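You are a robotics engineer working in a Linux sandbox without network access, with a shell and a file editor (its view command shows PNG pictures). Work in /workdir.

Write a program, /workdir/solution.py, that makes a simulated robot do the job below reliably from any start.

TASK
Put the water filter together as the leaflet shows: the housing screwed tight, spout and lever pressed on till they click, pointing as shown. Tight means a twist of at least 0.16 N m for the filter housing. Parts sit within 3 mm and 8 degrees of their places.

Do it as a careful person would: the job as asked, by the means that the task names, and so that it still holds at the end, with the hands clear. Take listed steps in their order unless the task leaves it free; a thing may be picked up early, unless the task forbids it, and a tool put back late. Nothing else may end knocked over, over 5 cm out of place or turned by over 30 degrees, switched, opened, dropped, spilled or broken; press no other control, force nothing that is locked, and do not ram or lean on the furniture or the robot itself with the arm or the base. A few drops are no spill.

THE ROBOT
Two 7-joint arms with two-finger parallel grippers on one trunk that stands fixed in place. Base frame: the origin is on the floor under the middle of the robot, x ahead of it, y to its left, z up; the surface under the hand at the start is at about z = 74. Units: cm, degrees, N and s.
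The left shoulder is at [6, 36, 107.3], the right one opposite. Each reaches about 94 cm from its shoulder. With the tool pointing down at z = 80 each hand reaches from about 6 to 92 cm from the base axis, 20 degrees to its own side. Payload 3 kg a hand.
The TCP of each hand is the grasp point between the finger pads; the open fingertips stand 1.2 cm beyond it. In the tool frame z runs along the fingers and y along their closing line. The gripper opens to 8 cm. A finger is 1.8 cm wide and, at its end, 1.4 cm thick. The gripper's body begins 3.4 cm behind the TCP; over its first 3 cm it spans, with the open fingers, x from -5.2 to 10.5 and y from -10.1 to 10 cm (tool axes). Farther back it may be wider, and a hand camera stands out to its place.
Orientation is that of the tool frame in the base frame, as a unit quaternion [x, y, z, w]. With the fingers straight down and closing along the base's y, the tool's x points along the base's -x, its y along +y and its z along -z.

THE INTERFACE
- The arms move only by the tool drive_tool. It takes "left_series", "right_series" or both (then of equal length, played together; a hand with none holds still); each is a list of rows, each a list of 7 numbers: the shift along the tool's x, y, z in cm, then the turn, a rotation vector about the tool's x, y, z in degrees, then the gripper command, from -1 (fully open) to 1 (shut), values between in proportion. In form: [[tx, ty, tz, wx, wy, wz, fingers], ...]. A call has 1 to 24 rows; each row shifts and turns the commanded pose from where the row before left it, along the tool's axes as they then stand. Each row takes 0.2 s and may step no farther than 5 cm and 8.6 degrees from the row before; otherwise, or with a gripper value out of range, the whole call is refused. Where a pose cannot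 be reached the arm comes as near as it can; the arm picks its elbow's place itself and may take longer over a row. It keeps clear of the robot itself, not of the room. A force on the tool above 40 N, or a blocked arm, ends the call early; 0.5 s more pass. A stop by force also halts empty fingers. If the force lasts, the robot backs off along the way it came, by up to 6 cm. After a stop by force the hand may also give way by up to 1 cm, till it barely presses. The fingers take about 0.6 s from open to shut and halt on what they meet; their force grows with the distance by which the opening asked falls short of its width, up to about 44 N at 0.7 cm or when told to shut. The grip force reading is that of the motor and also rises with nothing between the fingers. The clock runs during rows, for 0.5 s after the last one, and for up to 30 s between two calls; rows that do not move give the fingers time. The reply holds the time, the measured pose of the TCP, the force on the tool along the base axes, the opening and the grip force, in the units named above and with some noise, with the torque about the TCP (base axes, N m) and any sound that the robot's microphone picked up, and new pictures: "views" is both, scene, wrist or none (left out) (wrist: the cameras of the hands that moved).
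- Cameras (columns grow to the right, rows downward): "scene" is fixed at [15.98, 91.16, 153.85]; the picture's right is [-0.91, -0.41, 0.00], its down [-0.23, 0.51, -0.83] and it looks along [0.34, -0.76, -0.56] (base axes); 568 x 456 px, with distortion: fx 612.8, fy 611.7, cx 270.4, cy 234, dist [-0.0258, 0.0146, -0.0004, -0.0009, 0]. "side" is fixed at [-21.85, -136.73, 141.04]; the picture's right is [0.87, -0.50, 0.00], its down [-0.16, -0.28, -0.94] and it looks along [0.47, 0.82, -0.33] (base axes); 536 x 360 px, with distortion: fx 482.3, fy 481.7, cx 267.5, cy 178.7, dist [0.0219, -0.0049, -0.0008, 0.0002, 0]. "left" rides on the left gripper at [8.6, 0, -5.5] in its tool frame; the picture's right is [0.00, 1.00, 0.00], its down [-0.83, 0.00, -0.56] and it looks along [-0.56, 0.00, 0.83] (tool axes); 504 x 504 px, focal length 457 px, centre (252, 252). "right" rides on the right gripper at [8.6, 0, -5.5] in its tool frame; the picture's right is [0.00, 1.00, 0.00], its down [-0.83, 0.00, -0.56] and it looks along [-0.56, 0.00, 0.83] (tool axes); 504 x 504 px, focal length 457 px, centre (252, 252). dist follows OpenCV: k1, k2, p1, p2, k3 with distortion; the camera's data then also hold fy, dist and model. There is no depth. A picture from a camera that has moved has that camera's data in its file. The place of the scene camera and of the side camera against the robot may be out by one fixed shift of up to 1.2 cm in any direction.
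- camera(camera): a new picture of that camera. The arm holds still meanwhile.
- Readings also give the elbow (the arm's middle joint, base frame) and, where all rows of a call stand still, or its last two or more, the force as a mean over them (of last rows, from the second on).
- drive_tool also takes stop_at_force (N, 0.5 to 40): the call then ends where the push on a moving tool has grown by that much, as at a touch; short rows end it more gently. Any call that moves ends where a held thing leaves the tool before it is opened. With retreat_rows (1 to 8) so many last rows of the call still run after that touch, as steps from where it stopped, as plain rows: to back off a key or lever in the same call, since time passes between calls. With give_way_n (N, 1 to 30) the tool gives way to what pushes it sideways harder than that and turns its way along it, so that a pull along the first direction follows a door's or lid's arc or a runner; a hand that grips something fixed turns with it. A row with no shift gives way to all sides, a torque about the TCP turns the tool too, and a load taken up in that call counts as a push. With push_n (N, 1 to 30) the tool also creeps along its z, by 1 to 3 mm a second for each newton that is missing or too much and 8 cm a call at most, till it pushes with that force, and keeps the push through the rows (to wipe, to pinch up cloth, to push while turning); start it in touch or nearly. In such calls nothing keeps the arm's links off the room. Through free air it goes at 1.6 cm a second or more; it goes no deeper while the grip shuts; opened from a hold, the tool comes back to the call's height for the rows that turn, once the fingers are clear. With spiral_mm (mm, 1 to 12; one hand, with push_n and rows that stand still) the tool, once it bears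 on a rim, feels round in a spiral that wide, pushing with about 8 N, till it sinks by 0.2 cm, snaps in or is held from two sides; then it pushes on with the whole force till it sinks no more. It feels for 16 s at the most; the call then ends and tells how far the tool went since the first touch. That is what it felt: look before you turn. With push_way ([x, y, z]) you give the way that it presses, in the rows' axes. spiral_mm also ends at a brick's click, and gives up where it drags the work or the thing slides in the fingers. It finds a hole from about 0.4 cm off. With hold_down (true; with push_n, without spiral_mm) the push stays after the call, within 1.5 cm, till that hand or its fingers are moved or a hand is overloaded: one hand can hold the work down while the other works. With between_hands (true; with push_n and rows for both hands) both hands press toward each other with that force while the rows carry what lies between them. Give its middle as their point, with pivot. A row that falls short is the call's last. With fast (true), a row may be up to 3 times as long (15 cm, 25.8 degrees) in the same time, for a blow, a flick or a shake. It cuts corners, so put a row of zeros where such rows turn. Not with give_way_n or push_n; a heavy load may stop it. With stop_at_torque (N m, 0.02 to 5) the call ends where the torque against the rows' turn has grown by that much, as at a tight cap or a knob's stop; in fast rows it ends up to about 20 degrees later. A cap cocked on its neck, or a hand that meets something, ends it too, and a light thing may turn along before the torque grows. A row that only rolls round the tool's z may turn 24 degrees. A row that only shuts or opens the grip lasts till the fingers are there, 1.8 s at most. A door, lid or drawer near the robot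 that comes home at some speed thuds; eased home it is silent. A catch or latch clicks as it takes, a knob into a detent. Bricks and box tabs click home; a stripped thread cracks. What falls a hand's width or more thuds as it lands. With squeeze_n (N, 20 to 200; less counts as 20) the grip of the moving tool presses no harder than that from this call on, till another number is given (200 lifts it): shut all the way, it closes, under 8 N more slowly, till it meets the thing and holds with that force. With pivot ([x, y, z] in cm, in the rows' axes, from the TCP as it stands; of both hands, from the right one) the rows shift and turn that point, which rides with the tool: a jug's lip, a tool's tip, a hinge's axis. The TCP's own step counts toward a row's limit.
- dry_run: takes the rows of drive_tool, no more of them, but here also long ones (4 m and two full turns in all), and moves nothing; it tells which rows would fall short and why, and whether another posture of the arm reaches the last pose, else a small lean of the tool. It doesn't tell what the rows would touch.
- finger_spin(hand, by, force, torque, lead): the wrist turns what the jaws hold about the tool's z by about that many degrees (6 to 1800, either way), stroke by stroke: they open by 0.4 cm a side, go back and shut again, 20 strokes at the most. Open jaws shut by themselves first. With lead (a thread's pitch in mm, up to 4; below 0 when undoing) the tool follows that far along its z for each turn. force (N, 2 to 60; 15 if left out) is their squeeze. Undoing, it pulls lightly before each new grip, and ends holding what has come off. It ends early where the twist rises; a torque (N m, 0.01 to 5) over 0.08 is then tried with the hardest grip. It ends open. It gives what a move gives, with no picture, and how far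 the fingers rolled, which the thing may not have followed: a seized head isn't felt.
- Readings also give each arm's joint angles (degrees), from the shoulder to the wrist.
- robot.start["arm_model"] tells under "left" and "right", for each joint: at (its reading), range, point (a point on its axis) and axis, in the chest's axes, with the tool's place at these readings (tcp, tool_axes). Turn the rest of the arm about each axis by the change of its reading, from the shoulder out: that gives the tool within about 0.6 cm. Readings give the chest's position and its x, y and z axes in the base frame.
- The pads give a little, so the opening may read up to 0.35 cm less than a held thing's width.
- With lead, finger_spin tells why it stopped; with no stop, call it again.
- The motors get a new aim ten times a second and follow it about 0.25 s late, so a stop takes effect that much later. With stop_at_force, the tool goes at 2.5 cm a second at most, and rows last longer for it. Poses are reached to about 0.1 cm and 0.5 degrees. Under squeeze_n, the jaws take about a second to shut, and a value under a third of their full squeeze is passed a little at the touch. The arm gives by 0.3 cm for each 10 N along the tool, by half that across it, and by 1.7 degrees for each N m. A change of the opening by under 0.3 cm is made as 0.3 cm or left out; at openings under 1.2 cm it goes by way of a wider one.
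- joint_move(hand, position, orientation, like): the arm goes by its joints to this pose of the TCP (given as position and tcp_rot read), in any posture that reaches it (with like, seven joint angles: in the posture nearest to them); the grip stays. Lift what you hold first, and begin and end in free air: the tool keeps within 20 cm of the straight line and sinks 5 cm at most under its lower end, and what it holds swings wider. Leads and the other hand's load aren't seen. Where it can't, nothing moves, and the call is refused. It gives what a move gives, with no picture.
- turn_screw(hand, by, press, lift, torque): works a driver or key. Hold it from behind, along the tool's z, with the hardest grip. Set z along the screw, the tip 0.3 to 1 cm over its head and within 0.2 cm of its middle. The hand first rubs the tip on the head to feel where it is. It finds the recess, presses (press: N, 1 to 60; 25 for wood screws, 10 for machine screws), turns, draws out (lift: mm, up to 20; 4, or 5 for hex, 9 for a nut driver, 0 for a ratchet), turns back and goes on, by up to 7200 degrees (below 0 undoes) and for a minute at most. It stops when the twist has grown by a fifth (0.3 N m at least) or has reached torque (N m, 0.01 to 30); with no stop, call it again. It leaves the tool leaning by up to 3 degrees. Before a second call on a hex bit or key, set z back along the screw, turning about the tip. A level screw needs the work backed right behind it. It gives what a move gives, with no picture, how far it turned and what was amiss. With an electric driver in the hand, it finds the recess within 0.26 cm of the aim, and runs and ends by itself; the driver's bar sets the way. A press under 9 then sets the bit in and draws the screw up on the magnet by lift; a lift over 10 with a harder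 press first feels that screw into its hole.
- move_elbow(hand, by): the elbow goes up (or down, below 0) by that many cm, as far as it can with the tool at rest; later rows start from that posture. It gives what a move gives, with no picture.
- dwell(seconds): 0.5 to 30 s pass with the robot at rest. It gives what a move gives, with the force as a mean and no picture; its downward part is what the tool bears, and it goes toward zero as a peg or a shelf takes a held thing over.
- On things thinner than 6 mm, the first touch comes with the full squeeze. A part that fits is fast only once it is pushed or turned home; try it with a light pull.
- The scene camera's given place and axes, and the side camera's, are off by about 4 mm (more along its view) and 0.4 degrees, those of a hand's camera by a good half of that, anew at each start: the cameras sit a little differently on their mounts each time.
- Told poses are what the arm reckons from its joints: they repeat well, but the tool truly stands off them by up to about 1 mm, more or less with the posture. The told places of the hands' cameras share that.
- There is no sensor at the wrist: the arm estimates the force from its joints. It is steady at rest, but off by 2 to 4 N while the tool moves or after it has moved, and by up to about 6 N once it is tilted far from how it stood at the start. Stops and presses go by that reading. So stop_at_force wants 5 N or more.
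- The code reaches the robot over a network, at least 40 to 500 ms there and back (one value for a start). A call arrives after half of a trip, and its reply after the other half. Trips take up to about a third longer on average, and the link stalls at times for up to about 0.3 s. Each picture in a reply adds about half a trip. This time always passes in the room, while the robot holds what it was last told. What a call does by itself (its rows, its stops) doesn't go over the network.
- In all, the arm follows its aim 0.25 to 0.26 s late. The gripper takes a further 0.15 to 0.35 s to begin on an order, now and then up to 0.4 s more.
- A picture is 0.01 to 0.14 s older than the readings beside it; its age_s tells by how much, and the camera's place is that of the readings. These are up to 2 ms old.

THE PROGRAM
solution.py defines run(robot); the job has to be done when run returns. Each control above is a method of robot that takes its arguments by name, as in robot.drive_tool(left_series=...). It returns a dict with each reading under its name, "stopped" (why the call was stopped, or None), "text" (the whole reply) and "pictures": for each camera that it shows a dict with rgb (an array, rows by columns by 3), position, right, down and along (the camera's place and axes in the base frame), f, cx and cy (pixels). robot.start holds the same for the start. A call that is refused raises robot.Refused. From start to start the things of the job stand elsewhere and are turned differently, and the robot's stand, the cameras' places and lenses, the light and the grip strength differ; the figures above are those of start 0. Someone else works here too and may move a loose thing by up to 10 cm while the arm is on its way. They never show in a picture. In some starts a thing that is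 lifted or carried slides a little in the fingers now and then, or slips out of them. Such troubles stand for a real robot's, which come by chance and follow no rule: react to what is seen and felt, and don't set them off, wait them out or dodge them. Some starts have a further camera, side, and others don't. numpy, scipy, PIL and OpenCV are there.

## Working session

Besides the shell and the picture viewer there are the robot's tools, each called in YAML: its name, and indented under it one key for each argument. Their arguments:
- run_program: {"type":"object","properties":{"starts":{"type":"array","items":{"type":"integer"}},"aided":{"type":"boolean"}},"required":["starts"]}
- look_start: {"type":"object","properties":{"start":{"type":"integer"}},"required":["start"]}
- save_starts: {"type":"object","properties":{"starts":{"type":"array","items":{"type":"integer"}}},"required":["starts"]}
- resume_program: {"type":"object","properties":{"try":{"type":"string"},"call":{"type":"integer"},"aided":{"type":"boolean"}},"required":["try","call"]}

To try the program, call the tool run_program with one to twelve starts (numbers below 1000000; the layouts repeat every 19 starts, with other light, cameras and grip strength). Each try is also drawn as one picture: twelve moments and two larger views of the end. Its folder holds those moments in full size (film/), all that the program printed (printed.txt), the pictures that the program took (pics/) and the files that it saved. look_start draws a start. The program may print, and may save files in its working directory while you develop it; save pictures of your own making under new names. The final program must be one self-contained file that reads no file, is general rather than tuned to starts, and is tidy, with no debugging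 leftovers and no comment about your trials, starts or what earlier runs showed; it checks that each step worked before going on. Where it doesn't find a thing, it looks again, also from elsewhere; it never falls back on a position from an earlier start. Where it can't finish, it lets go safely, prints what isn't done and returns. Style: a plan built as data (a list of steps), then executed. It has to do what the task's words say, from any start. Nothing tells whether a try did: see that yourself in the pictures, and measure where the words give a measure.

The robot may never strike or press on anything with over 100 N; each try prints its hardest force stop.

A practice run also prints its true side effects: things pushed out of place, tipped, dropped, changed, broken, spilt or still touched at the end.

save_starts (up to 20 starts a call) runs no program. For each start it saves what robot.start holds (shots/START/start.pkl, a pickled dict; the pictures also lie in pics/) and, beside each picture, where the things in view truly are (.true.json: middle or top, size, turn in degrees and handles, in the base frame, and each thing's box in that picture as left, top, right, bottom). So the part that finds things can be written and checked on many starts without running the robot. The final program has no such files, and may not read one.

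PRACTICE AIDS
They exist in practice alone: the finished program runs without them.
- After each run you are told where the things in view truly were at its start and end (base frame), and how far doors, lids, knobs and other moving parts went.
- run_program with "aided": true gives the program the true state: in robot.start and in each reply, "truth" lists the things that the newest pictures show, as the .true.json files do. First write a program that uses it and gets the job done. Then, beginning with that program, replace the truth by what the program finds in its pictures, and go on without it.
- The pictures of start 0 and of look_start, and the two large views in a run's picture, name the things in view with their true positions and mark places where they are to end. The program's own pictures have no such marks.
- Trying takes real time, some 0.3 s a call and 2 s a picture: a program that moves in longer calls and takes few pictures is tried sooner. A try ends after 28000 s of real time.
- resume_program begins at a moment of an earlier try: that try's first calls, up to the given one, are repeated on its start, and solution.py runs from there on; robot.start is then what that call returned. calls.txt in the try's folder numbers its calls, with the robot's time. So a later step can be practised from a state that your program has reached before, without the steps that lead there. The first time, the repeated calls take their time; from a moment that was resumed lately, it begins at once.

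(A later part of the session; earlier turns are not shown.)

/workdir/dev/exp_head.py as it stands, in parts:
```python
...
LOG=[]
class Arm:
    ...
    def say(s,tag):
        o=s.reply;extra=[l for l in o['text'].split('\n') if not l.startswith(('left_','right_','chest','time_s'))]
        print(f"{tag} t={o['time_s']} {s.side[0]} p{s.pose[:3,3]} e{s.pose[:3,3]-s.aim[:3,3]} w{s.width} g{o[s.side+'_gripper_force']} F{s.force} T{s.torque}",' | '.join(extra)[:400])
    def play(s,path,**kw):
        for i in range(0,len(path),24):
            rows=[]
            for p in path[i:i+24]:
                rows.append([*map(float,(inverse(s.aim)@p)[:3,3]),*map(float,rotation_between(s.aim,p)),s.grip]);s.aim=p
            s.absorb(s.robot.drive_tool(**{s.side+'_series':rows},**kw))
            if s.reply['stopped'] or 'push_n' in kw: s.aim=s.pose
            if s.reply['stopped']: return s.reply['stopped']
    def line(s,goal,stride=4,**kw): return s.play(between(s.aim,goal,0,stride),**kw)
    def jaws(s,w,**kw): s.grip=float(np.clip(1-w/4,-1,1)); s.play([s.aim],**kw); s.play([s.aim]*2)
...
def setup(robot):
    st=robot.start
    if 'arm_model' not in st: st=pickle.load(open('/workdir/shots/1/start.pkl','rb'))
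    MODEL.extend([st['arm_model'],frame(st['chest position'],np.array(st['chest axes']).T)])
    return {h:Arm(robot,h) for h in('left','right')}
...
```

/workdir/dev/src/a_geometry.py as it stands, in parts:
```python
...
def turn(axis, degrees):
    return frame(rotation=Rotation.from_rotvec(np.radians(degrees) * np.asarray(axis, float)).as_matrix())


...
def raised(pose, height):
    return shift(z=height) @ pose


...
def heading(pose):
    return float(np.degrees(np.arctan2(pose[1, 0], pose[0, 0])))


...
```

View /workdir/runs/010_start1/film.png

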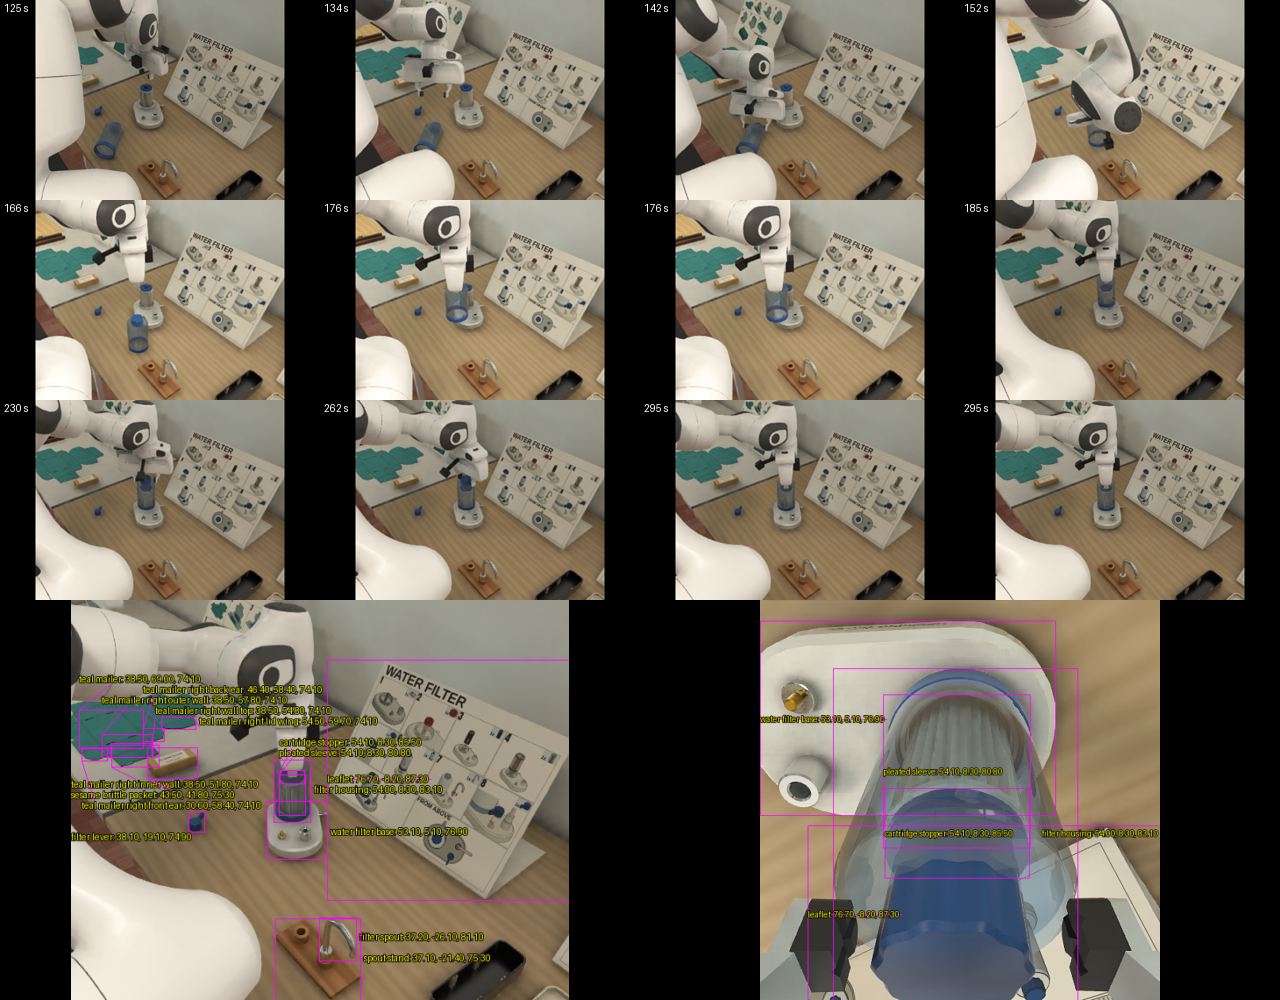

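```bash
cd /workdir; cat runs/010_start1/calls.txt | tail -9; grep -n "TRUE\|spin" runs/010_start1/printed.txt | cut -c1-400
```

```text
133 189.3 s drive_tool
134 189.5 s camera
135 190.9 s dwell
136 230.4 s finger_spin
137 230.7 s camera
138 262.1 s finger_spin
139 262.3 s camera
140 295.0 s finger_spin
141 295.2 s camera
1:spin t=230.4 r p[54.14  8.44 89.4 ] e[0. 0. 0.] w5.87 g0.0 F[-1.6 -0.4  0.2] T[0.03 0.01 0.21] fingers rolled: 400.0 | strokes: 4
25:   TRUE [{'name': 'water filter base', 'centre': [53.6, 5.1, 76.9], 'size': [16.8, 12.4, 5.8], 'yaw': -115.0, 'tilt': 0, 'foot_top_z': [74.0, 79.8]}, {'name': 'filter housing', 'centre': [54.1, 8.4, 83.5], 'size': [7.2, 7.2, 13.0], 'yaw': -137.0, 'tilt': 0, 'foot_top_z': [77.0, 90.1]}]
26:spin t=262.1 r p[54.21  8.44 89.27] e[0. 0. 0.] w5.97 g0.4 F[-2.7  0.2 -1.3] T[ 0.04 -0.22  0.12] fingers rolled: 400.0 | strokes: 4
50:   TRUE [{'name': 'water filter base', 'centre': [53.6, 5.1, 76.9], 'size': [16.8, 12.4, 5.8], 'yaw': -115.0, 'tilt': 0, 'foot_top_z': [74.0, 79.8]}, {'name': 'filter housing', 'centre': [54.2, 8.4, 83.4], 'size': [7.2, 7.2, 13.0], 'yaw': 0.0, 'tilt': 0, 'foot_top_z': [76.8, 89.9]}]
51:spin t=295.0 r p[54.16  8.44 89.  ] e[0. 0. 0.] w5.91 g0.1 F[-2.9  0.7 -1.8] T[-0.21 -0.06  0.14] fingers rolled: 400.0 | strokes: 4
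75:   TRUE [{'name': 'water filter base', 'centre': [53.1, 5.1, 76.9], 'size': [16.8, 12.4, 5.8], 'yaw': -122.0, 'tilt': 0, 'foot_top_z': [74.0, 79.8]}, {'name': 'filter housing', 'centre': [54.0, 8.3, 83.1], 'size': [7.2, 7.2, 13.0], 'yaw': 89.0, 'tilt': 0, 'foot_top_z': [76.6, 89.7]}]
```

```bash
cd /workdir/dev; cat > t6.py <<'E'
def run(robot):
    try: run2(robot)
    finally: pickle.dump(LOG,open('log.pkl','wb'))
def tr(o,*names): print('   TRUE',[(t['name'],t['centre'],t['yaw'],t['tilt']) for t in o['truth'] if t['name'] in names])
def run2(robot):
    robot.start.update(robot.dwell(seconds=.5))
    A=setup(robot);a=A['right'];a.grip=1-6/4;n='filter housing';b='water filter base'
    def back(by):
        a.jaws(6);a.play([a.aim@turn(Z,-20*(i+1)) for i in range(by//20)]);a.jaws(0);a.say('grip');print(a.joints,heading(a.pose))
    def show(t):
        a.say(t);print('   heading',round(heading(a.pose),1),a.joints);tr(robot.camera(camera='right'),n,b)
    back(40)
    for k in range(3):
        r=a.play([a.aim@turn(Z,12*(i+1)) for i in range(13)],push_n=15,stop_at_torque=.3);show('turn')
        if r: break
        back(160)
    for tq in (.1,.15,.2,.25,.3,.4):
        if a.joints[6]<-140: back(100)
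        a.play([a.aim]*3,push_n=15,hold_down=True);a.say('rest')
        r=a.play([a.aim@turn(Z,1.5*(i+1)) for i in range(12)],push_n=20,stop_at_torque=tq*2);show('more %.2f'%(2*tq))
E
cat src/a_geometry.py src/b_solids.py src/c_chain.py exp_head.py t6.py > ../solution.py
```

```text
(no output)
```

resume_program:
  try: "010_start1"
  call: 139
  aided: true

```text
start 1: the program ran to its end; ended at 303 s after 26 calls; force stops 0; side effects: wf housing is still touched; picture: runs/011_start1/film.png
truly, at the start (base frame, cm): water filter base middle [53.6, 5.1, 76.9], turned -115.0 degrees; rubber seal middle [37.3, 25.8, 74.6], turned -2.0 degrees; carbon cartridge middle [28.8, 12.6, 77.6], turned 120.0 degrees; pleated sleeve middle [55.8, 27.7, 78.2], turned -58.0 degrees; cartridge stopper middle [51.5, -22.8, 75.3], turned 180.0 degrees; filter housing middle [32.8, 0.0, 77.6], turned 42.0 degrees; filter spout middle [37.2, -26.1, 81.1], turned -89.0 degrees; filter lever middle [38.1, 19.1, 74.9], turned 124.0 degrees; upper tier middle [52.5, -40.0, 75.6], turned -180.0 degrees; spout stand middle [37.1, -21.4, 75.3], turned -89.0 degrees; leaflet middle [76.7, -8.2, 87.3], turned -88.0 degrees; divider middle [36.5, -42.9, 77.0], turned -180.0 degrees; divider rack middle [36.5, -45.0, 75.1], turned -90.0 degrees; sesame brittle packet middle [43.5, 41.8, 75.3], turned -2.0 degrees; inner lid middle [52.5, -49.5, 74.9], turned -180.0 degrees
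truly, at the end (base frame, cm): water filter base middle [53.6, 5.1, 76.9], turned -115.0 degrees; pleated sleeve middle [54.3, 8.4, 80.8], turned -56.0 degrees; cartridge stopper middle [54.3, 8.4, 85.5], turned -176.0 degrees; filter housing middle [54.2, 8.4, 83.2], turned -143.0 degrees; filter spout middle [37.2, -26.1, 81.1], turned -89.0 degrees; filter lever middle [38.1, 19.1, 74.9], turned 124.0 degrees; leaflet middle [76.7, -8.2, 87.3], turned -88.0 degrees; teal mailer right inner wall middle [38.5, 51.8, 74.1], turned to 0.0 degrees (shut 90.0, open 0.0); teal mailer right wall top middle [38.5, 54.8, 74.1], turned to 0.0 degrees (shut 90.0, open 0.0); teal mailer right outer wall middle [38.5, 57.8, 74.1], turned to -0.0 degrees (shut 90.0, open 0.0); sesame brittle packet middle [43.5, 41.8, 75.3], turned -2.0 degrees; teal mailer right front ear middle [30.6, 58.4, 74.1], turned to -0.0 degrees (shut 90.0, open 0.0); teal mailer right back ear middle [46.4, 58.4, 74.1], turned to 0.0 degrees (shut 90.0, open 0.0); spout stand middle [37.1, -21.4, 75.3], turned -89.0 degrees; teal mailer middle [38.5, 69.0, 74.1], turned -90.0 degrees; teal mailer right lid wing middle [54.5, 59.7, 74.1], turned to 0.0 degrees (shut 90.0, open 0.0)
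truly, parts that move: teal mailer right inner wall turns from 90 (shut) to 0 (open) degrees: 0 at the start, 0 to 0 on the way, 0 at the end; teal mailer right wall top turns from 90 (shut) to 0 (open) degrees: 0 at the start, 0 to 0 on the way, 0 at the end; teal mailer right outer wall turns from 90 (shut) to 0 (open) degrees: -0 at the start, -0 to -0 on the way, -0 at the end; teal mailer right front ear turns from 90 (shut) to 0 (open) degrees: -0 at the start, -0 to -0 on the way, -0 at the end; teal mailer right back ear turns from 90 (shut) to 0 (open) degrees: 0 at the start, 0 to 0 on the way, 0 at the end; teal mailer right lid wing turns from 90 (shut) to 0 (open) degrees: 0 at the start, 0 to 0 on the way, 0 at the end
54.21  8.42 89.18] e[0. 0. 0.] w3.86 g31.3 F[-5.8 -0.5 14.9] T[-0.09  0.21  0.03] right joints allow a turn about the tool's z of: [100.0, -260.0]
more 0.30 t=282.9 r p[54.21  8.42 89.16] e[0. 0. 0.] w3.86 g30.4 F[-6.5 -2.7 18.4] T[-0.07  0.34  0.18] right joints allow a turn about the tool's z of: [80.0, -270.0]
   heading 148.4 [-82.9 -61.  110.   98.   61.   68.6  41.7]
   TRUE [('water filter base', [53.6, 5.1, 76.9], -115.0, 0), ('filter housing', [54.2, 8.4, 83.3], -71.0, 0)]
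rest t=284.6 r p[54.21  8.42 89.16] e[0. 0. 0.] w3.86 g31.0 F[-5.4 -2.  14.2] T[-0.01  0.29  0.17] right joints allow a turn about the tool's z of: [80.0, -270.0]
more 0.40 t=287.7 r p[54.22  8.43 89.14] e[0. 0. 0.] w3.86 g30.7 F[-9.1 -3.5 17.7] T[-0.14  0.12  0.21] right joints allow a turn about the tool's z of: [60.0, -290.0]
   heading 130.1 [-82.3 -62.7 108.5  97.8  62.7  70.   59.4]
   TRUE [('water filter base', [53.6, 5.1, 76.9], -115.0, 0), ('filter housing', [54.2, 8.4, 83.3], -89.0, 0)]
rest t=289.4 r p[54.22  8.43 89.14] e[0. 0. 0.] w3.86 g31.3 F[-8.1 -2.7 13.6] T[-0.12  0.07  0.2 ] right joints allow a turn about the tool's z of: [60.0, -290.0]
more 0.50 t=292.6 r p[54.22  8.44 89.14] e[0. 0. 0.] w3.86 g30.1 F[-6.1 -3.4 19.4] T[-0.3   0.31  0.22] right joints allow a turn about the tool's z of: [40.0, -310.0]
   heading 112.0 [-81.9 -64.3 107.2  97.5  64.2  71.4  76.9]
   TRUE [('water filter base', [53.6, 5.1, 76.9], -115.0, 0), ('filter housing', [54.2, 8.4, 83.3], -107.0, 0)]
rest t=294.3 r p[54.22  8.44 89.14] e[0. 0. 0.] w3.86 g31.2 F[-4.8 -2.6 15.3] T[-0.25  0.29  0.21] right joints allow a turn about the tool's z of: [40.0, -310.0]
more 0.60 t=297.5 r p[54.22  8.45 89.12] e[0. 0. 0.] w3.86 g30.6 F[-6.9 -3.2 20.1] T[ 0.06  0.22 -0.03] right joints allow a turn about the tool's z of: [20.0, -330.0]
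   heading 94.1 [-81.5 -65.7 105.9  97.2  65.6  72.8  94.5]
   TRUE [('water filter base', [53.6, 5.1, 76.9], -115.0, 0), ('filter housing', [54.2, 8.4, 83.3], -125.0, 0)]
rest t=299.1 r p[54.22  8.44 89.12] e[0. 0. 0.] w3.86 g30.5 F[-5.1 -2.  14. ] T[ 0.07  0.14 -0.01] right joints allow a turn about the tool's z of: [20.0, -330.0]
more 0.80 t=302.3 r p[54.23  8.45 89.09] e[0. 0. 0.] w3.86 g30.4 F[-8.  -2.6 18.6] T[-0.03  0.38  0.15] right joints allow a turn about the tool's z of: [10.0, -350.0]
   heading 76.1 [-81.2 -67.1 104.8  97.   67.   73.9 112.2]
   TRUE [('water filter base', [53.6, 5.1, 76.9], -115.0, 0), ('filter housing', [54.2, 8.4, 83.2], -143.0, 0)]
```

```bash
cd /workdir; cat runs/011_start1/printed.txt | cut -c1-420
```

```text
grip t=270.1 r p[54.21  8.41 89.26] e[ 0.   -0.01  0.  ] w3.86 g31.0 F[-0.4 -0.2 -0.9] T[-0.07 -0.05 -0.15] right joints allow a turn about the tool's z of: [150.0, -200.0]
[-86.4 -53.2 117.6  99.   51.4  62.4 -31.6] -134.36081376177535
turn t=272.0 r p[54.21  8.41 89.22] e[0. 0. 0.] w3.86 g31.1 F[-1.  -0.5 -1.9] T[ 0.06  0.01 -0.03] right joints allow a turn about the tool's z of: [110.0, -240.0] | stopped in row 4 (right hand): the torque grew by the amount asked; the commanded pose is now the measured one
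   heading -175.8 [-84.1 -57.5 113.1  98.5  57.   65.8   7.3]
   TRUE [('water filter base', [53.6, 5.1, 76.9], -115.0, 0), ('filter housing', [54.2, 8.4, 83.3], -35.0, 0)]
rest t=273.6 r p[54.22  8.42 89.21] e[0. 0. 0.] w3.86 g31.1 F[-6.7 -3.9 16.9] T[-0.03  0.16 -0.05] right joints allow a turn about the tool's z of: [110.0, -240.0]
more 0.20 t=277.2 r p[54.21  8.42 89.18] e[0. 0. 0.] w3.86 g30.9 F[-7.4 -1.4 21.1] T[-0.16  0.28  0.02] right joints allow a turn about the tool's z of: [100.0, -260.0]
   heading 166.3 [-83.5 -59.4 111.5  98.2  59.1  67.2  24.5]
   TRUE [('water filter base', [53.6, 5.1, 76.9], -115.0, 0), ('filter housing', [54.2, 8.4, 83.3], -53.0, 0)]
rest t=278.9 r p[54.21  8.42 89.18] e[0. 0. 0.] w3.86 g31.3 F[-5.8 -0.5 14.9] T[-0.09  0.21  0.03] right joints allow a turn about the tool's z of: [100.0, -260.0]
more 0.30 t=282.9 r p[54.21  8.42 89.16] e[0. 0. 0.] w3.86 g30.4 F[-6.5 -2.7 18.4] T[-0.07  0.34  0.18] right joints allow a turn about the tool's z of: [80.0, -270.0]
   heading 148.4 [-82.9 -61.  110.   98.   61.   68.6  41.7]
   TRUE [('water filter base', [53.6, 5.1, 76.9], -115.0, 0), ('filter housing', [54.2, 8.4, 83.3], -71.0, 0)]
rest t=284.6 r p[54.21  8.42 89.16] e[0. 0. 0.] w3.86 g31.0 F[-5.4 -2.  14.2] T[-0.01  0.29  0.17] right joints allow a turn about the tool's z of: [80.0, -270.0]
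more 0.40 t=287.7 r p[54.22  8.43 89.14] e[0. 0. 0.] w3.86 g30.7 F[-9.1 -3.5 17.7] T[-0.14  0.12  0.21] right joints allow a turn about the tool's z of: [60.0, -290.0]
   heading 130.1 [-82.3 -62.7 108.5  97.8  62.7  70.   59.4]
   TRUE [('water filter base', [53.6, 5.1, 76.9], -115.0, 0), ('filter housing', [54.2, 8.4, 83.3], -89.0, 0)]
rest t=289.4 r p[54.22  8.43 89.14] e[0. 0. 0.] w3.86 g31.3 F[-8.1 -2.7 13.6] T[-0.12  0.07  0.2 ] right joints allow a turn about the tool's z of: [60.0, -290.0]
more 0.50 t=292.6 r p[54.22  8.44 89.14] e[0. 0. 0.] w3.86 g30.1 F[-6.1 -3.4 19.4] T[-0.3   0.31  0.22] right joints allow a turn about the tool's z of: [40.0, -310.0]
   heading 112.0 [-81.9 -64.3 107.2  97.5  64.2  71.4  76.9]
   TRUE [('water filter base', [53.6, 5.1, 76.9], -115.0, 0), ('filter housing', [54.2, 8.4, 83.3], -107.0, 0)]
rest t=294.3 r p[54.22  8.44 89.14] e[0. 0. 0.] w3.86 g31.2 F[-4.8 -2.6 15.3] T[-0.25  0.29  0.21] right joints allow a turn about the tool's z of: [40.0, -310.0]
more 0.60 t=297.5 r p[54.22  8.45 89.12] e[0. 0. 0.] w3.86 g30.6 F[-6.9 -3.2 20.1] T[ 0.06  0.22 -0.03] right joints allow a turn about the tool's z of: [20.0, -330.0]
   heading 94.1 [-81.5 -65.7 105.9  97.2  65.6  72.8  94.5]
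   TRUE [('water filter base', [53.6, 5.1, 76.9], -115.0, 0), ('filter housing', [54.2, 8.4, 83.3], -125.0, 0)]
rest t=299.1 r p[54.22  8.44 89.12] e[0. 0. 0.] w3.86 g30.5 F[-5.1 -2.  14. ] T[ 0.07  0.14 -0.01] right joints allow a turn about the tool's z of: [20.0, -330.0]
more 0.80 t=302.3 r p[54.23  8.45 89.09] e[0. 0. 0.] w3.86 g30.4 F[-8.  -2.6 18.6] T[-0.03  0.38  0.15] right joints allow a turn about the tool's z of: [10.0, -350.0]
   heading 76.1 [-81.2 -67.1 104.8  97.   67.   73.9 112.2]
   TRUE [('water filter base', [53.6, 5.1, 76.9], -115.0, 0), ('filter housing', [54.2, 8.4, 83.2], -143.0, 0)]
```

```bash
cd /workdir/dev; cat > t6.py <<'E'
def run(robot):
    try: run2(robot)
    finally: pickle.dump(LOG,open('log.pkl','wb'))
def tr(o,*names): print('   TRUE',[(t['name'],t['centre'],t['yaw'],t['tilt']) for t in o['truth'] if t['name'] in names])
def run2(robot):
    robot.start.update(robot.dwell(seconds=.5))
    A=setup(robot);a=A['right'];a.grip=1;n='filter housing';b='water filter base'
    def back(by):
        a.jaws(6);a.play([a.aim@turn(Z,-20*(i+1)) for i in range(by//20)]);a.jaws(0);a.say('grip');print(a.joints,heading(a.pose))
    def show(t):
        a.say(t);print('   heading',round(heading(a.pose),1),a.joints);tr(robot.camera(camera='right'),n,b)
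    a.line(raised(a.aim,.2));back(240)
    a.play([a.aim]*6,push_n=15,hold_down=True);show('rest')
    a.play([a.aim@turn(Z,10*(i+1)) for i in range(6)],push_n=15,hold_down=True);show('turn')
    for k in range(14):
        a.play([a.aim@turn(Z,4*(i+1)) for i in range(2)],push_n=15,hold_down=True);show('more')
E
cat src/a_geometry.py src/b_solids.py src/c_chain.py exp_head.py t6.py > ../solution.py; tail -2 ../runs/011_start1/calls.txt
```

```text
164 302.3 s drive_tool
165 302.5 s camera
```

resume_program:
  try: "011_start1"
  call: 165
  aided: true

```text
start 1: the program ran to its end; ended at 340 s after 39 calls; force stops 0; side effects: wf housing is still touched; picture: runs/012_start1/film.png
truly, at the start (base frame, cm): water filter base middle [53.6, 5.1, 76.9], turned -115.0 degrees; rubber seal middle [37.3, 25.8, 74.6], turned -2.0 degrees; carbon cartridge middle [28.8, 12.6, 77.6], turned 120.0 degrees; pleated sleeve middle [55.8, 27.7, 78.2], turned -58.0 degrees; cartridge stopper middle [51.5, -22.8, 75.3], turned 180.0 degrees; filter housing middle [32.8, 0.0, 77.6], turned 42.0 degrees; filter spout middle [37.2, -26.1, 81.1], turned -89.0 degrees; filter lever middle [38.1, 19.1, 74.9], turned 124.0 degrees; upper tier middle [52.5, -40.0, 75.6], turned -180.0 degrees; spout stand middle [37.1, -21.4, 75.3], turned -89.0 degrees; leaflet middle [76.7, -8.2, 87.3], turned -88.0 degrees; divider middle [36.5, -42.9, 77.0], turned -180.0 degrees; divider rack middle [36.5, -45.0, 75.1], turned -90.0 degrees; sesame brittle packet middle [43.5, 41.8, 75.3], turned -2.0 degrees; inner lid middle [52.5, -49.5, 74.9], turned -180.0 degrees
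truly, at the end (base frame, cm): water filter base middle [53.6, 5.1, 76.9], turned -116.0 degrees; pleated sleeve middle [54.3, 8.4, 80.8], turned -56.0 degrees; cartridge stopper middle [54.3, 8.5, 85.5], turned -176.0 degrees; filter housing middle [54.2, 8.5, 83.3], turned -83.0 degrees; filter spout middle [37.2, -26.1, 81.1], turned -89.0 degrees; filter lever middle [38.1, 19.1, 74.9], turned 124.0 degrees; leaflet middle [76.7, -8.2, 87.3], turned -88.0 degrees; teal mailer right inner wall middle [38.5, 51.8, 74.1], turned to 0.0 degrees (shut 90.0, open 0.0); teal mailer right wall top middle [38.5, 54.8, 74.1], turned to 0.0 degrees (shut 90.0, open 0.0); teal mailer right outer wall middle [38.5, 57.8, 74.1], turned to -0.0 degrees (shut 90.0, open 0.0); sesame brittle packet middle [43.5, 41.8, 75.3], turned -2.0 degrees; teal mailer right front ear middle [30.6, 58.4, 74.1], turned to -0.0 degrees (shut 90.0, open 0.0); teal mailer right back ear middle [46.4, 58.4, 74.1], turned to 0.0 degrees (shut 90.0, open 0.0); spout stand middle [37.1, -21.4, 75.3], turned -89.0 degrees; teal mailer middle [38.5, 69.0, 74.1], turned -90.0 degrees; teal mailer right lid wing middle [54.5, 59.7, 74.1], turned to 0.0 degrees (shut 90.0, open 0.0)
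truly, parts that move: teal mailer right inner wall turns from 90 (shut) to 0 (open) degrees: 0 at the start, 0 to 0 on the way, 0 at the end; teal mailer right wall top turns from 90 (shut) to 0 (open) degrees: 0 at the start, 0 to 0 on the way, 0 at the end; teal mailer right outer wall turns from 90 (shut) to 0 (open) degrees: -0 at the start, -0 to -0 on the way, -0 at the end; teal mailer right front ear turns from 90 (shut) to 0 (open) degrees: -0 at the start, -0 to -0 on the way, -0 at the end; teal mailer right back ear turns from 90 (shut) to 0 (open) degrees: 0 at the start, 0 to 0 on the way, 0 at the end; teal mailer right lid wing turns from 90 (shut) to 0 (open) degrees: 0 at the start, 0 to 0 on the way, 0 at the end
159.9 [-85.3 -56.4 114.5  98.3  56.4  65.2  -8.4]
   TRUE [('water filter base', [53.6, 5.1, 76.9], -116.0, 0), ('filter housing', [54.2, 8.5, 83.3], -27.0, 0)]
more t=330.7 r p[54.35  8.48 89.15] e[0. 0. 0.] w3.86 g31.0 F[-6.3 -0.1 16.2] T[ 0.13 -0.07  0.29] right joints allow a turn about the tool's z of: [120.0, -230.0]
   heading -167.8 [-84.9 -57.2 113.7  98.2  57.3  65.7  -0.9]
   TRUE [('water filter base', [53.6, 5.1, 76.9], -116.0, 0), ('filter housing', [54.2, 8.4, 83.3], -35.0, 0)]
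more t=332.2 r p[54.35  8.47 89.15] e[0. 0. 0.] w3.86 g30.9 F[-3.1 -3.4 16.9] T[ 0.39  0.06 -0.02] right joints allow a turn about the tool's z of: [110.0, -240.0]
   heading -175.8 [-84.5 -58.  112.9  98.2  58.2  66.3   6.7]
   TRUE [('water filter base', [53.6, 5.1, 76.9], -116.0, 0), ('filter housing', [54.2, 8.5, 83.3], -43.0, 0)]
more t=333.7 r p[54.34  8.43 89.11] e[0. 0. 0.] w3.86 g31.2 F[-2.5 -1.  12.8] T[0.13 0.06 0.06] right joints allow a turn about the tool's z of: [110.0, -250.0]
   heading 176.3 [-84.1 -58.8 112.1  98.2  59.1  66.9  14.3]
   TRUE [('water filter base', [53.6, 5.1, 76.9], -116.0, 0), ('filter housing', [54.2, 8.5, 83.3], -51.0, 0)]
more t=335.2 r p[54.34  8.41 89.1 ] e[0. 0. 0.] w3.86 g30.3 F[-3.2 -2.2 14.6] T[ 0.34 -0.02  0.11] right joints allow a turn about the tool's z of: [100.0, -250.0]
   heading 168.2 [-83.7 -59.5 111.4  98.1  60.   67.5  22. ]
   TRUE [('water filter base', [53.6, 5.1, 76.9], -116.0, 0), ('filter housing', [54.2, 8.5, 83.3], -59.0, 0)]
more t=336.7 r p[54.34  8.4  89.1 ] e[0. 0. 0.] w3.86 g30.9 F[-3.3 -2.7 15.3] T[0.27 0.19 0.11] right joints allow a turn about the tool's z of: [90.0, -260.0]
   heading 160.2 [-83.4 -60.3 110.6  98.1  60.8  68.1  29.8]
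   TRUE [('water filter base', [53.6, 5.1, 76.9], -116.0, 0), ('filter housing', [54.2, 8.5, 83.3], -67.0, 0)]
more t=338.1 r p[54.33  8.38 89.09] e[0. 0. 0.] w3.86 g31.2 F[-2.3 -2.6 12.9] T[0.19 0.15 0.02] right joints allow a turn about the tool's z of: [80.0, -270.0]
   heading 152.2 [-83.  -61.1 109.9  98.   61.6  68.7  37.5]
   TRUE [('water filter base', [53.6, 5.1, 76.9], -116.0, 0), ('filter housing', [54.2, 8.5, 83.3], -75.0, 0)]
more t=339.6 r p[54.35  8.38 89.1 ] e[0. 0. 0.] w3.86 g31.7 F[-1.6 -2.  14.5] T[0.09 0.07 0.12] right joints allow a turn about the tool's z of: [70.0, -280.0]
   heading 144.0 [-82.7 -61.9 109.2  98.   62.4  69.2  45.4]
   TRUE [('water filter base', [53.6, 5.1, 76.9], -116.0, 0), ('filter housing', [54.2, 8.5, 83.3], -83.0, 0)]
```

```bash
cd /workdir; cat runs/012_start1/printed.txt | sed 's/right joints allow.*\]//' | cut -c1-420
```

```text
grip t=314.4 r p[54.15  8.53 89.27] e[-0.09  0.09 -0.01] w3.86 g31.4 F[-8.2 -0.9 19.3] T[-0.22 -0.02  0.02] 
[ -94.5  -43.7  130.1  100.4   39.2   55.1 -116.2] -44.04997833322156
rest t=316.3 r p[54.15  8.53 89.27] e[0. 0. 0.] w3.86 g30.8 F[-7.   0.1 15.2] T[-0.2  -0.06  0.01] 
   heading -44.0 [ -94.5  -43.7  130.   100.5   39.2   55.1 -116.2]
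   TRUE [('water filter base', [53.6, 5.1, 76.9], -116.0, 0), ('filter housing', [54.2, 8.4, 83.4], 89.0, 0)]
turn t=318.7 r p[54.27  8.55 89.22] e[0. 0. 0.] w3.86 g30.7 F[-4.9  0.4 15.8] T[ 0.13  0.4  -0.04] 
   heading -103.8 [-89.  -50.5 121.2  98.7  48.5  61.  -61. ]
   TRUE [('water filter base', [53.6, 5.1, 76.9], -116.0, 0), ('filter housing', [54.2, 8.4, 83.4], 29.0, 0)]
more t=320.2 r p[54.29  8.55 89.21] e[0. 0. 0.] w3.86 g30.9 F[-4.5 -0.3 16.4] T[0.04 0.22 0.04] 
   heading -111.7 [-88.5 -51.4 120.2  98.5  49.7  61.7 -53.6]
   TRUE [('water filter base', [53.6, 5.1, 76.9], -116.0, 0), ('filter housing', [54.2, 8.4, 83.4], 21.0, 0)]
more t=321.7 r p[54.3   8.54 89.2 ] e[0. 0. 0.] w3.86 g31.1 F[-5.7 -0.6 14.1] T[0.29 0.31 0.18] 
   heading -119.7 [-87.9 -52.2 119.2  98.4  50.8  62.4 -46.1]
   TRUE [('water filter base', [53.6, 5.1, 76.9], -116.0, 0), ('filter housing', [54.2, 8.4, 83.4], 13.0, 0)]
more t=323.2 r p[54.31  8.53 89.19] e[0. 0. 0.] w3.86 g31.1 F[-3.2 -0.5 14.6] T[0.36 0.36 0.19] 
   heading -127.7 [-87.4 -53.1 118.2  98.3  52.   63.  -38.7]
   TRUE [('water filter base', [53.6, 5.1, 76.9], -116.0, 0), ('filter housing', [54.2, 8.4, 83.4], 5.0, 0)]
more t=324.7 r p[54.32  8.52 89.18] e[0. 0. 0.] w3.86 g31.1 F[-3.8 -0.9 14.1] T[ 0.3   0.37 -0.02] 
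   heading -136.0 [-86.8 -53.9 117.2  98.4  53.2  63.5 -31.1]
   TRUE [('water filter base', [53.6, 5.1, 76.9], -116.0, 0), ('filter housing', [54.2, 8.4, 83.4], -3.0, 0)]
more t=326.2 r p[54.33  8.52 89.18] e[0. 0. 0.] w3.86 g31.3 F[-2.3 -2.8 14. ] T[0.56 0.45 0.05] 
   heading -143.7 [-86.2 -54.7 116.3  98.4  54.3  64.  -23.6]
   TRUE [('water filter base', [53.6, 5.1, 76.9], -116.0, 0), ('filter housing', [54.2, 8.5, 83.4], -11.0, 0)]
more t=327.7 r p[54.34  8.51 89.17] e[0. 0. 0.] w3.86 g31.4 F[-3.4 -2.8 17.6] T[0.28 0.4  0.04] 
   heading -151.9 [-85.8 -55.6 115.4  98.3  55.3  64.6 -16. ]
   TRUE [('water filter base', [53.6, 5.1, 76.9], -116.0, 0), ('filter housing', [54.2, 8.5, 83.3], -19.0, 0)]
more t=329.2 r p[54.34  8.5  89.16] e[0. 0. 0.] w3.86 g31.5 F[-5.8 -2.  16.5] T[0.37 0.19 0.13] 
   heading -159.9 [-85.3 -56.4 114.5  98.3  56.4  65.2  -8.4]
   TRUE [('water filter base', [53.6, 5.1, 76.9], -116.0, 0), ('filter housing', [54.2, 8.5, 83.3], -27.0, 0)]
more t=330.7 r p[54.35  8.48 89.15] e[0. 0. 0.] w3.86 g31.0 F[-6.3 -0.1 16.2] T[ 0.13 -0.07  0.29] 
   heading -167.8 [-84.9 -57.2 113.7  98.2  57.3  65.7  -0.9]
   TRUE [('water filter base', [53.6, 5.1, 76.9], -116.0, 0), ('filter housing', [54.2, 8.4, 83.3], -35.0, 0)]
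more t=332.2 r p[54.35  8.47 89.15] e[0. 0. 0.] w3.86 g30.9 F[-3.1 -3.4 16.9] T[ 0.39  0.06 -0.02] 
   heading -175.8 [-84.5 -58.  112.9  98.2  58.2  66.3   6.7]
   TRUE [('water filter base', [53.6, 5.1, 76.9], -116.0, 0), ('filter housing', [54.2, 8.5, 83.3], -43.0, 0)]
more t=333.7 r p[54.34  8.43 89.11] e[0. 0. 0.] w3.86 g31.2 F[-2.5 -1.  12.8] T[0.13 0.06 0.06] 
   heading 176.3 [-84.1 -58.8 112.1  98.2  59.1  66.9  14.3]
   TRUE [('water filter base', [53.6, 5.1, 76.9], -116.0, 0), ('filter housing', [54.2, 8.5, 83.3], -51.0, 0)]
more t=335.2 r p[54.34  8.41 89.1 ] e[0. 0. 0.] w3.86 g30.3 F[-3.2 -2.2 14.6] T[ 0.34 -0.02  0.11] 
   heading 168.2 [-83.7 -59.5 111.4  98.1  60.   67.5  22. ]
   TRUE [('water filter base', [53.6, 5.1, 76.9], -116.0, 0), ('filter housing', [54.2, 8.5, 83.3], -59.0, 0)]
more t=336.7 r p[54.34  8.4  89.1 ] e[0. 0. 0.] w3.86 g30.9 F[-3.3 -2.7 15.3] T[0.27 0.19 0.11] 
   heading 160.2 [-83.4 -60.3 110.6  98.1  60.8  68.1  29.8]
   TRUE [('water filter base', [53.6, 5.1, 76.9], -116.0, 0), ('filter housing', [54.2, 8.5, 83.3], -67.0, 0)]
more t=338.1 r p[54.33  8.38 89.09] e[0. 0. 0.] w3.86 g31.2 F[-2.3 -2.6 12.9] T[0.19 0.15 0.02] 
   heading 152.2 [-83.  -61.1 109.9  98.   61.6  68.7  37.5]
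   TRUE [('water filter base', [53.6, 5.1, 76.9], -116.0, 0), ('filter housing', [54.2, 8.5, 83.3], -75.0, 0)]
more t=339.6 r p[54.35  8.38 89.1 ] e[0. 0. 0.] w3.86 g31.7 F[-1.6 -2.  14.5] T[0.09 0.07 0.12] 
   heading 144.0 [-82.7 -61.9 109.2  98.   62.4  69.2  45.4]
   TRUE [('water filter base', [53.6, 5.1, 76.9], -116.0, 0), ('filter housing', [54.2, 8.5, 83.3], -83.0, 0)]
```

```bash
cd /workdir/dev; cat > t6.py <<'E'
def run(robot):
    try: run2(robot)
    finally: pickle.dump(LOG,open('log.pkl','wb'))
def tr(o,*names): print('   TRUE',[(t['name'],t['centre'],t['yaw'],t['tilt']) for t in o['truth'] if t['name'] in names])
def run2(robot):
    robot.start.update(robot.dwell(seconds=.5))
    A=setup(robot);a=A['right'];a.grip=1-6/4;n='filter housing';b='water filter base'
    def back(by):
        a.jaws(6);a.play([a.aim@turn(Z,-20*(i+1)) for i in range(by//20)]);a.jaws(0);a.say('grip');print(a.joints,heading(a.pose))
    def show(t):
        a.say(t);print('   heading',round(heading(a.pose),1),a.joints);tr(robot.camera(camera='right'),n,b)
    a.line(raised(a.aim,.2));back(80)
    a.play([a.aim@turn(Z,15*(i+1)) for i in range(11)]);show('free')
    back(200)
    a.play([a.aim]*6,push_n=15,hold_down=True);show('rest')
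    a.play([a.aim@turn(Z,10*(i+1)) for i in range(4)],push_n=15,hold_down=True);show('turn')
    for k in range(22):
        a.play([a.aim@turn(Z,3*(i+1)) for i in range(2)],push_n=15,hold_down=True);show('more')
E
cat src/a_geometry.py src/b_solids.py src/c_chain.py exp_head.py t6.py > ../solution.py
```

```text
(no output)
```

resume_program:
  try: "010_start1"
  call: 139
  aided: true

```text
start 1: the program ran to its end; ended at 322 s after 62 calls; force stops 0; side effects: wf housing is still touched; picture: runs/013_start1/film.png
truly, at the start (base frame, cm): water filter base middle [53.6, 5.1, 76.9], turned -115.0 degrees; rubber seal middle [37.3, 25.8, 74.6], turned -2.0 degrees; carbon cartridge middle [28.8, 12.6, 77.6], turned 120.0 degrees; pleated sleeve middle [55.8, 27.7, 78.2], turned -58.0 degrees; cartridge stopper middle [51.5, -22.8, 75.3], turned 180.0 degrees; filter housing middle [32.8, 0.0, 77.6], turned 42.0 degrees; filter spout middle [37.2, -26.1, 81.1], turned -89.0 degrees; filter lever middle [38.1, 19.1, 74.9], turned 124.0 degrees; upper tier middle [52.5, -40.0, 75.6], turned -180.0 degrees; spout stand middle [37.1, -21.4, 75.3], turned -89.0 degrees; leaflet middle [76.7, -8.2, 87.3], turned -88.0 degrees; divider middle [36.5, -42.9, 77.0], turned -180.0 degrees; divider rack middle [36.5, -45.0, 75.1], turned -90.0 degrees; sesame brittle packet middle [43.5, 41.8, 75.3], turned -2.0 degrees; inner lid middle [52.5, -49.5, 74.9], turned -180.0 degrees
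truly, at the end (base frame, cm): water filter base middle [51.6, 6.3, 76.9], turned -146.0 degrees; pleated sleeve middle [53.8, 8.7, 80.8], turned -86.0 degrees; cartridge stopper middle [53.9, 8.8, 85.5], turned 153.0 degrees; filter housing middle [53.8, 8.8, 83.1], turned 55.0 degrees; filter spout middle [37.2, -26.1, 81.1], turned -89.0 degrees; filter lever middle [38.1, 19.1, 74.9], turned 124.0 degrees; leaflet middle [76.7, -8.2, 87.3], turned -88.0 degrees; teal mailer right inner wall middle [38.5, 51.8, 74.1], turned to 0.0 degrees (shut 90.0, open 0.0); teal mailer right wall top middle [38.5, 54.8, 74.1], turned to 0.0 degrees (shut 90.0, open 0.0); teal mailer right outer wall middle [38.5, 57.8, 74.1], turned to -0.0 degrees (shut 90.0, open 0.0); sesame brittle packet middle [43.5, 41.8, 75.3], turned -2.0 degrees; teal mailer right front ear middle [30.6, 58.4, 74.1], turned to -0.0 degrees (shut 90.0, open 0.0); teal mailer right back ear middle [46.4, 58.4, 74.1], turned to 0.0 degrees (shut 90.0, open 0.0); spout stand middle [37.1, -21.4, 75.3], turned -89.0 degrees; teal mailer middle [38.5, 69.0, 74.1], turned -90.0 degrees; teal mailer right lid wing middle [54.5, 59.7, 74.1], turned to 0.0 degrees (shut 90.0, open 0.0)
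truly, parts that move: teal mailer right inner wall turns from 90 (shut) to 0 (open) degrees: 0 at the start, 0 to 0 on the way, 0 at the end; teal mailer right wall top turns from 90 (shut) to 0 (open) degrees: 0 at the start, 0 to 0 on the way, 0 at the end; teal mailer right outer wall turns from 90 (shut) to 0 (open) degrees: -0 at the start, -0 to -0 on the way, -0 at the end; teal mailer right front ear turns from 90 (shut) to 0 (open) degrees: -0 at the start, -0 to -0 on the way, -0 at the end; teal mailer right back ear turns from 90 (shut) to 0 (open) degrees: 0 at the start, 0 to 0 on the way, 0 at the end; teal mailer right lid wing turns from 90 (shut) to 0 (open) degrees: 0 at the start, 0 to 0 on the way, 0 at the end
.0, -250.0]
   heading 172.4 [-83.4 -59.5 111.3  98.2  59.2  67.5  18.3]
   TRUE [('water filter base', [53.0, 5.1, 76.9], -124.0, 0), ('filter housing', [54.1, 8.4, 83.1], 78.0, 0)]
more t=312.7 r p[54.25  8.39 89.14] e[0. 0. 0.] w3.86 g30.8 F[-1.6 -2.7 14.7] T[0.35 0.22 0.67] right joints allow a turn about the tool's z of: [90.0, -260.0]
   heading 165.9 [-82.9 -60.3 110.6  98.3  60.   67.5  24.6]
   TRUE [('water filter base', [52.9, 5.2, 76.9], -125.0, 0), ('filter housing', [54.1, 8.4, 83.1], 76.0, 0)]
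more t=314.2 r p[54.28  8.35 89.1 ] e[0. 0. 0.] w3.86 g31.1 F[-2.1 -2.2 12.9] T[0.11 0.19 0.76] right joints allow a turn about the tool's z of: [90.0, -260.0]
   heading 159.6 [-82.9 -60.9 110.2  98.1  60.6  68.2  30.6]
   TRUE [('water filter base', [52.8, 5.2, 76.9], -127.0, 0), ('filter housing', [54.0, 8.4, 83.1], 75.0, 0)]
more t=315.7 r p[54.33  8.26 89.11] e[0. 0. 0.] w3.8 g30.7 F[-1.6 -4.4 16.6] T[0.28 0.28 0.99] right joints allow a turn about the tool's z of: [80.0, -270.0]
   heading 154.2 [-82.7 -61.3 109.7  98.2  61.1  68.6  35.8]
   TRUE [('water filter base', [52.7, 5.2, 76.9], -128.0, 0), ('filter housing', [54.0, 8.4, 83.1], 74.0, 0)]
more t=317.2 r p[54.19  8.28 89.1 ] e[0. 0. 0.] w3.8 g31.0 F[-7.8 -5.8 17. ] T[0.12 0.04 0.65] right joints allow a turn about the tool's z of: [80.0, -270.0]
   heading 148.0 [-82.4 -61.9 109.1  98.1  61.7  69.2  41.9]
   TRUE [('water filter base', [52.3, 5.4, 76.9], -132.0, 0), ('filter housing', [53.8, 8.5, 83.1], 69.0, 0)]
more t=318.8 r p[54.14  8.41 89.08] e[0. 0. 0.] w3.8 g31.3 F[-4.  -6.6 14.3] T[0.63 0.34 0.77] right joints allow a turn about the tool's z of: [70.0, -280.0]
   heading 142.2 [-82.2 -62.5 108.7  97.9  62.2  69.7  47.6]
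   TRUE [('water filter base', [52.0, 5.8, 76.9], -137.0, 0), ('filter housing', [53.8, 8.7, 83.1], 64.0, 0)]
more t=320.2 r p[54.19  8.44 89.08] e[0. 0. 0.] w3.83 g31.2 F[-2.6 -1.7 14.9] T[0.14 0.22 0.98] right joints allow a turn about the tool's z of: [60.0, -290.0]
   heading 136.4 [-82.2 -63.  108.3  97.6  62.7  70.3  53.2]
   TRUE [('water filter base', [51.8, 6.0, 76.9], -141.0, 0), ('filter housing', [53.8, 8.8, 83.1], 60.0, 0)]
more t=321.7 r p[54.14  8.42 89.09] e[0. 0. 0.] w3.83 g31.1 F[-6.2 -1.1 14.3] T[ 0.07 -0.04  0.71] right joints allow a turn about the tool's z of: [60.0, -290.0]
   heading 130.3 [-81.9 -63.6 107.8  97.7  63.1  70.7  59.3]
   TRUE [('water filter base', [51.6, 6.2, 76.9], -146.0, 0), ('filter housing', [53.8, 8.8, 83.1], 55.0, 0)]
```

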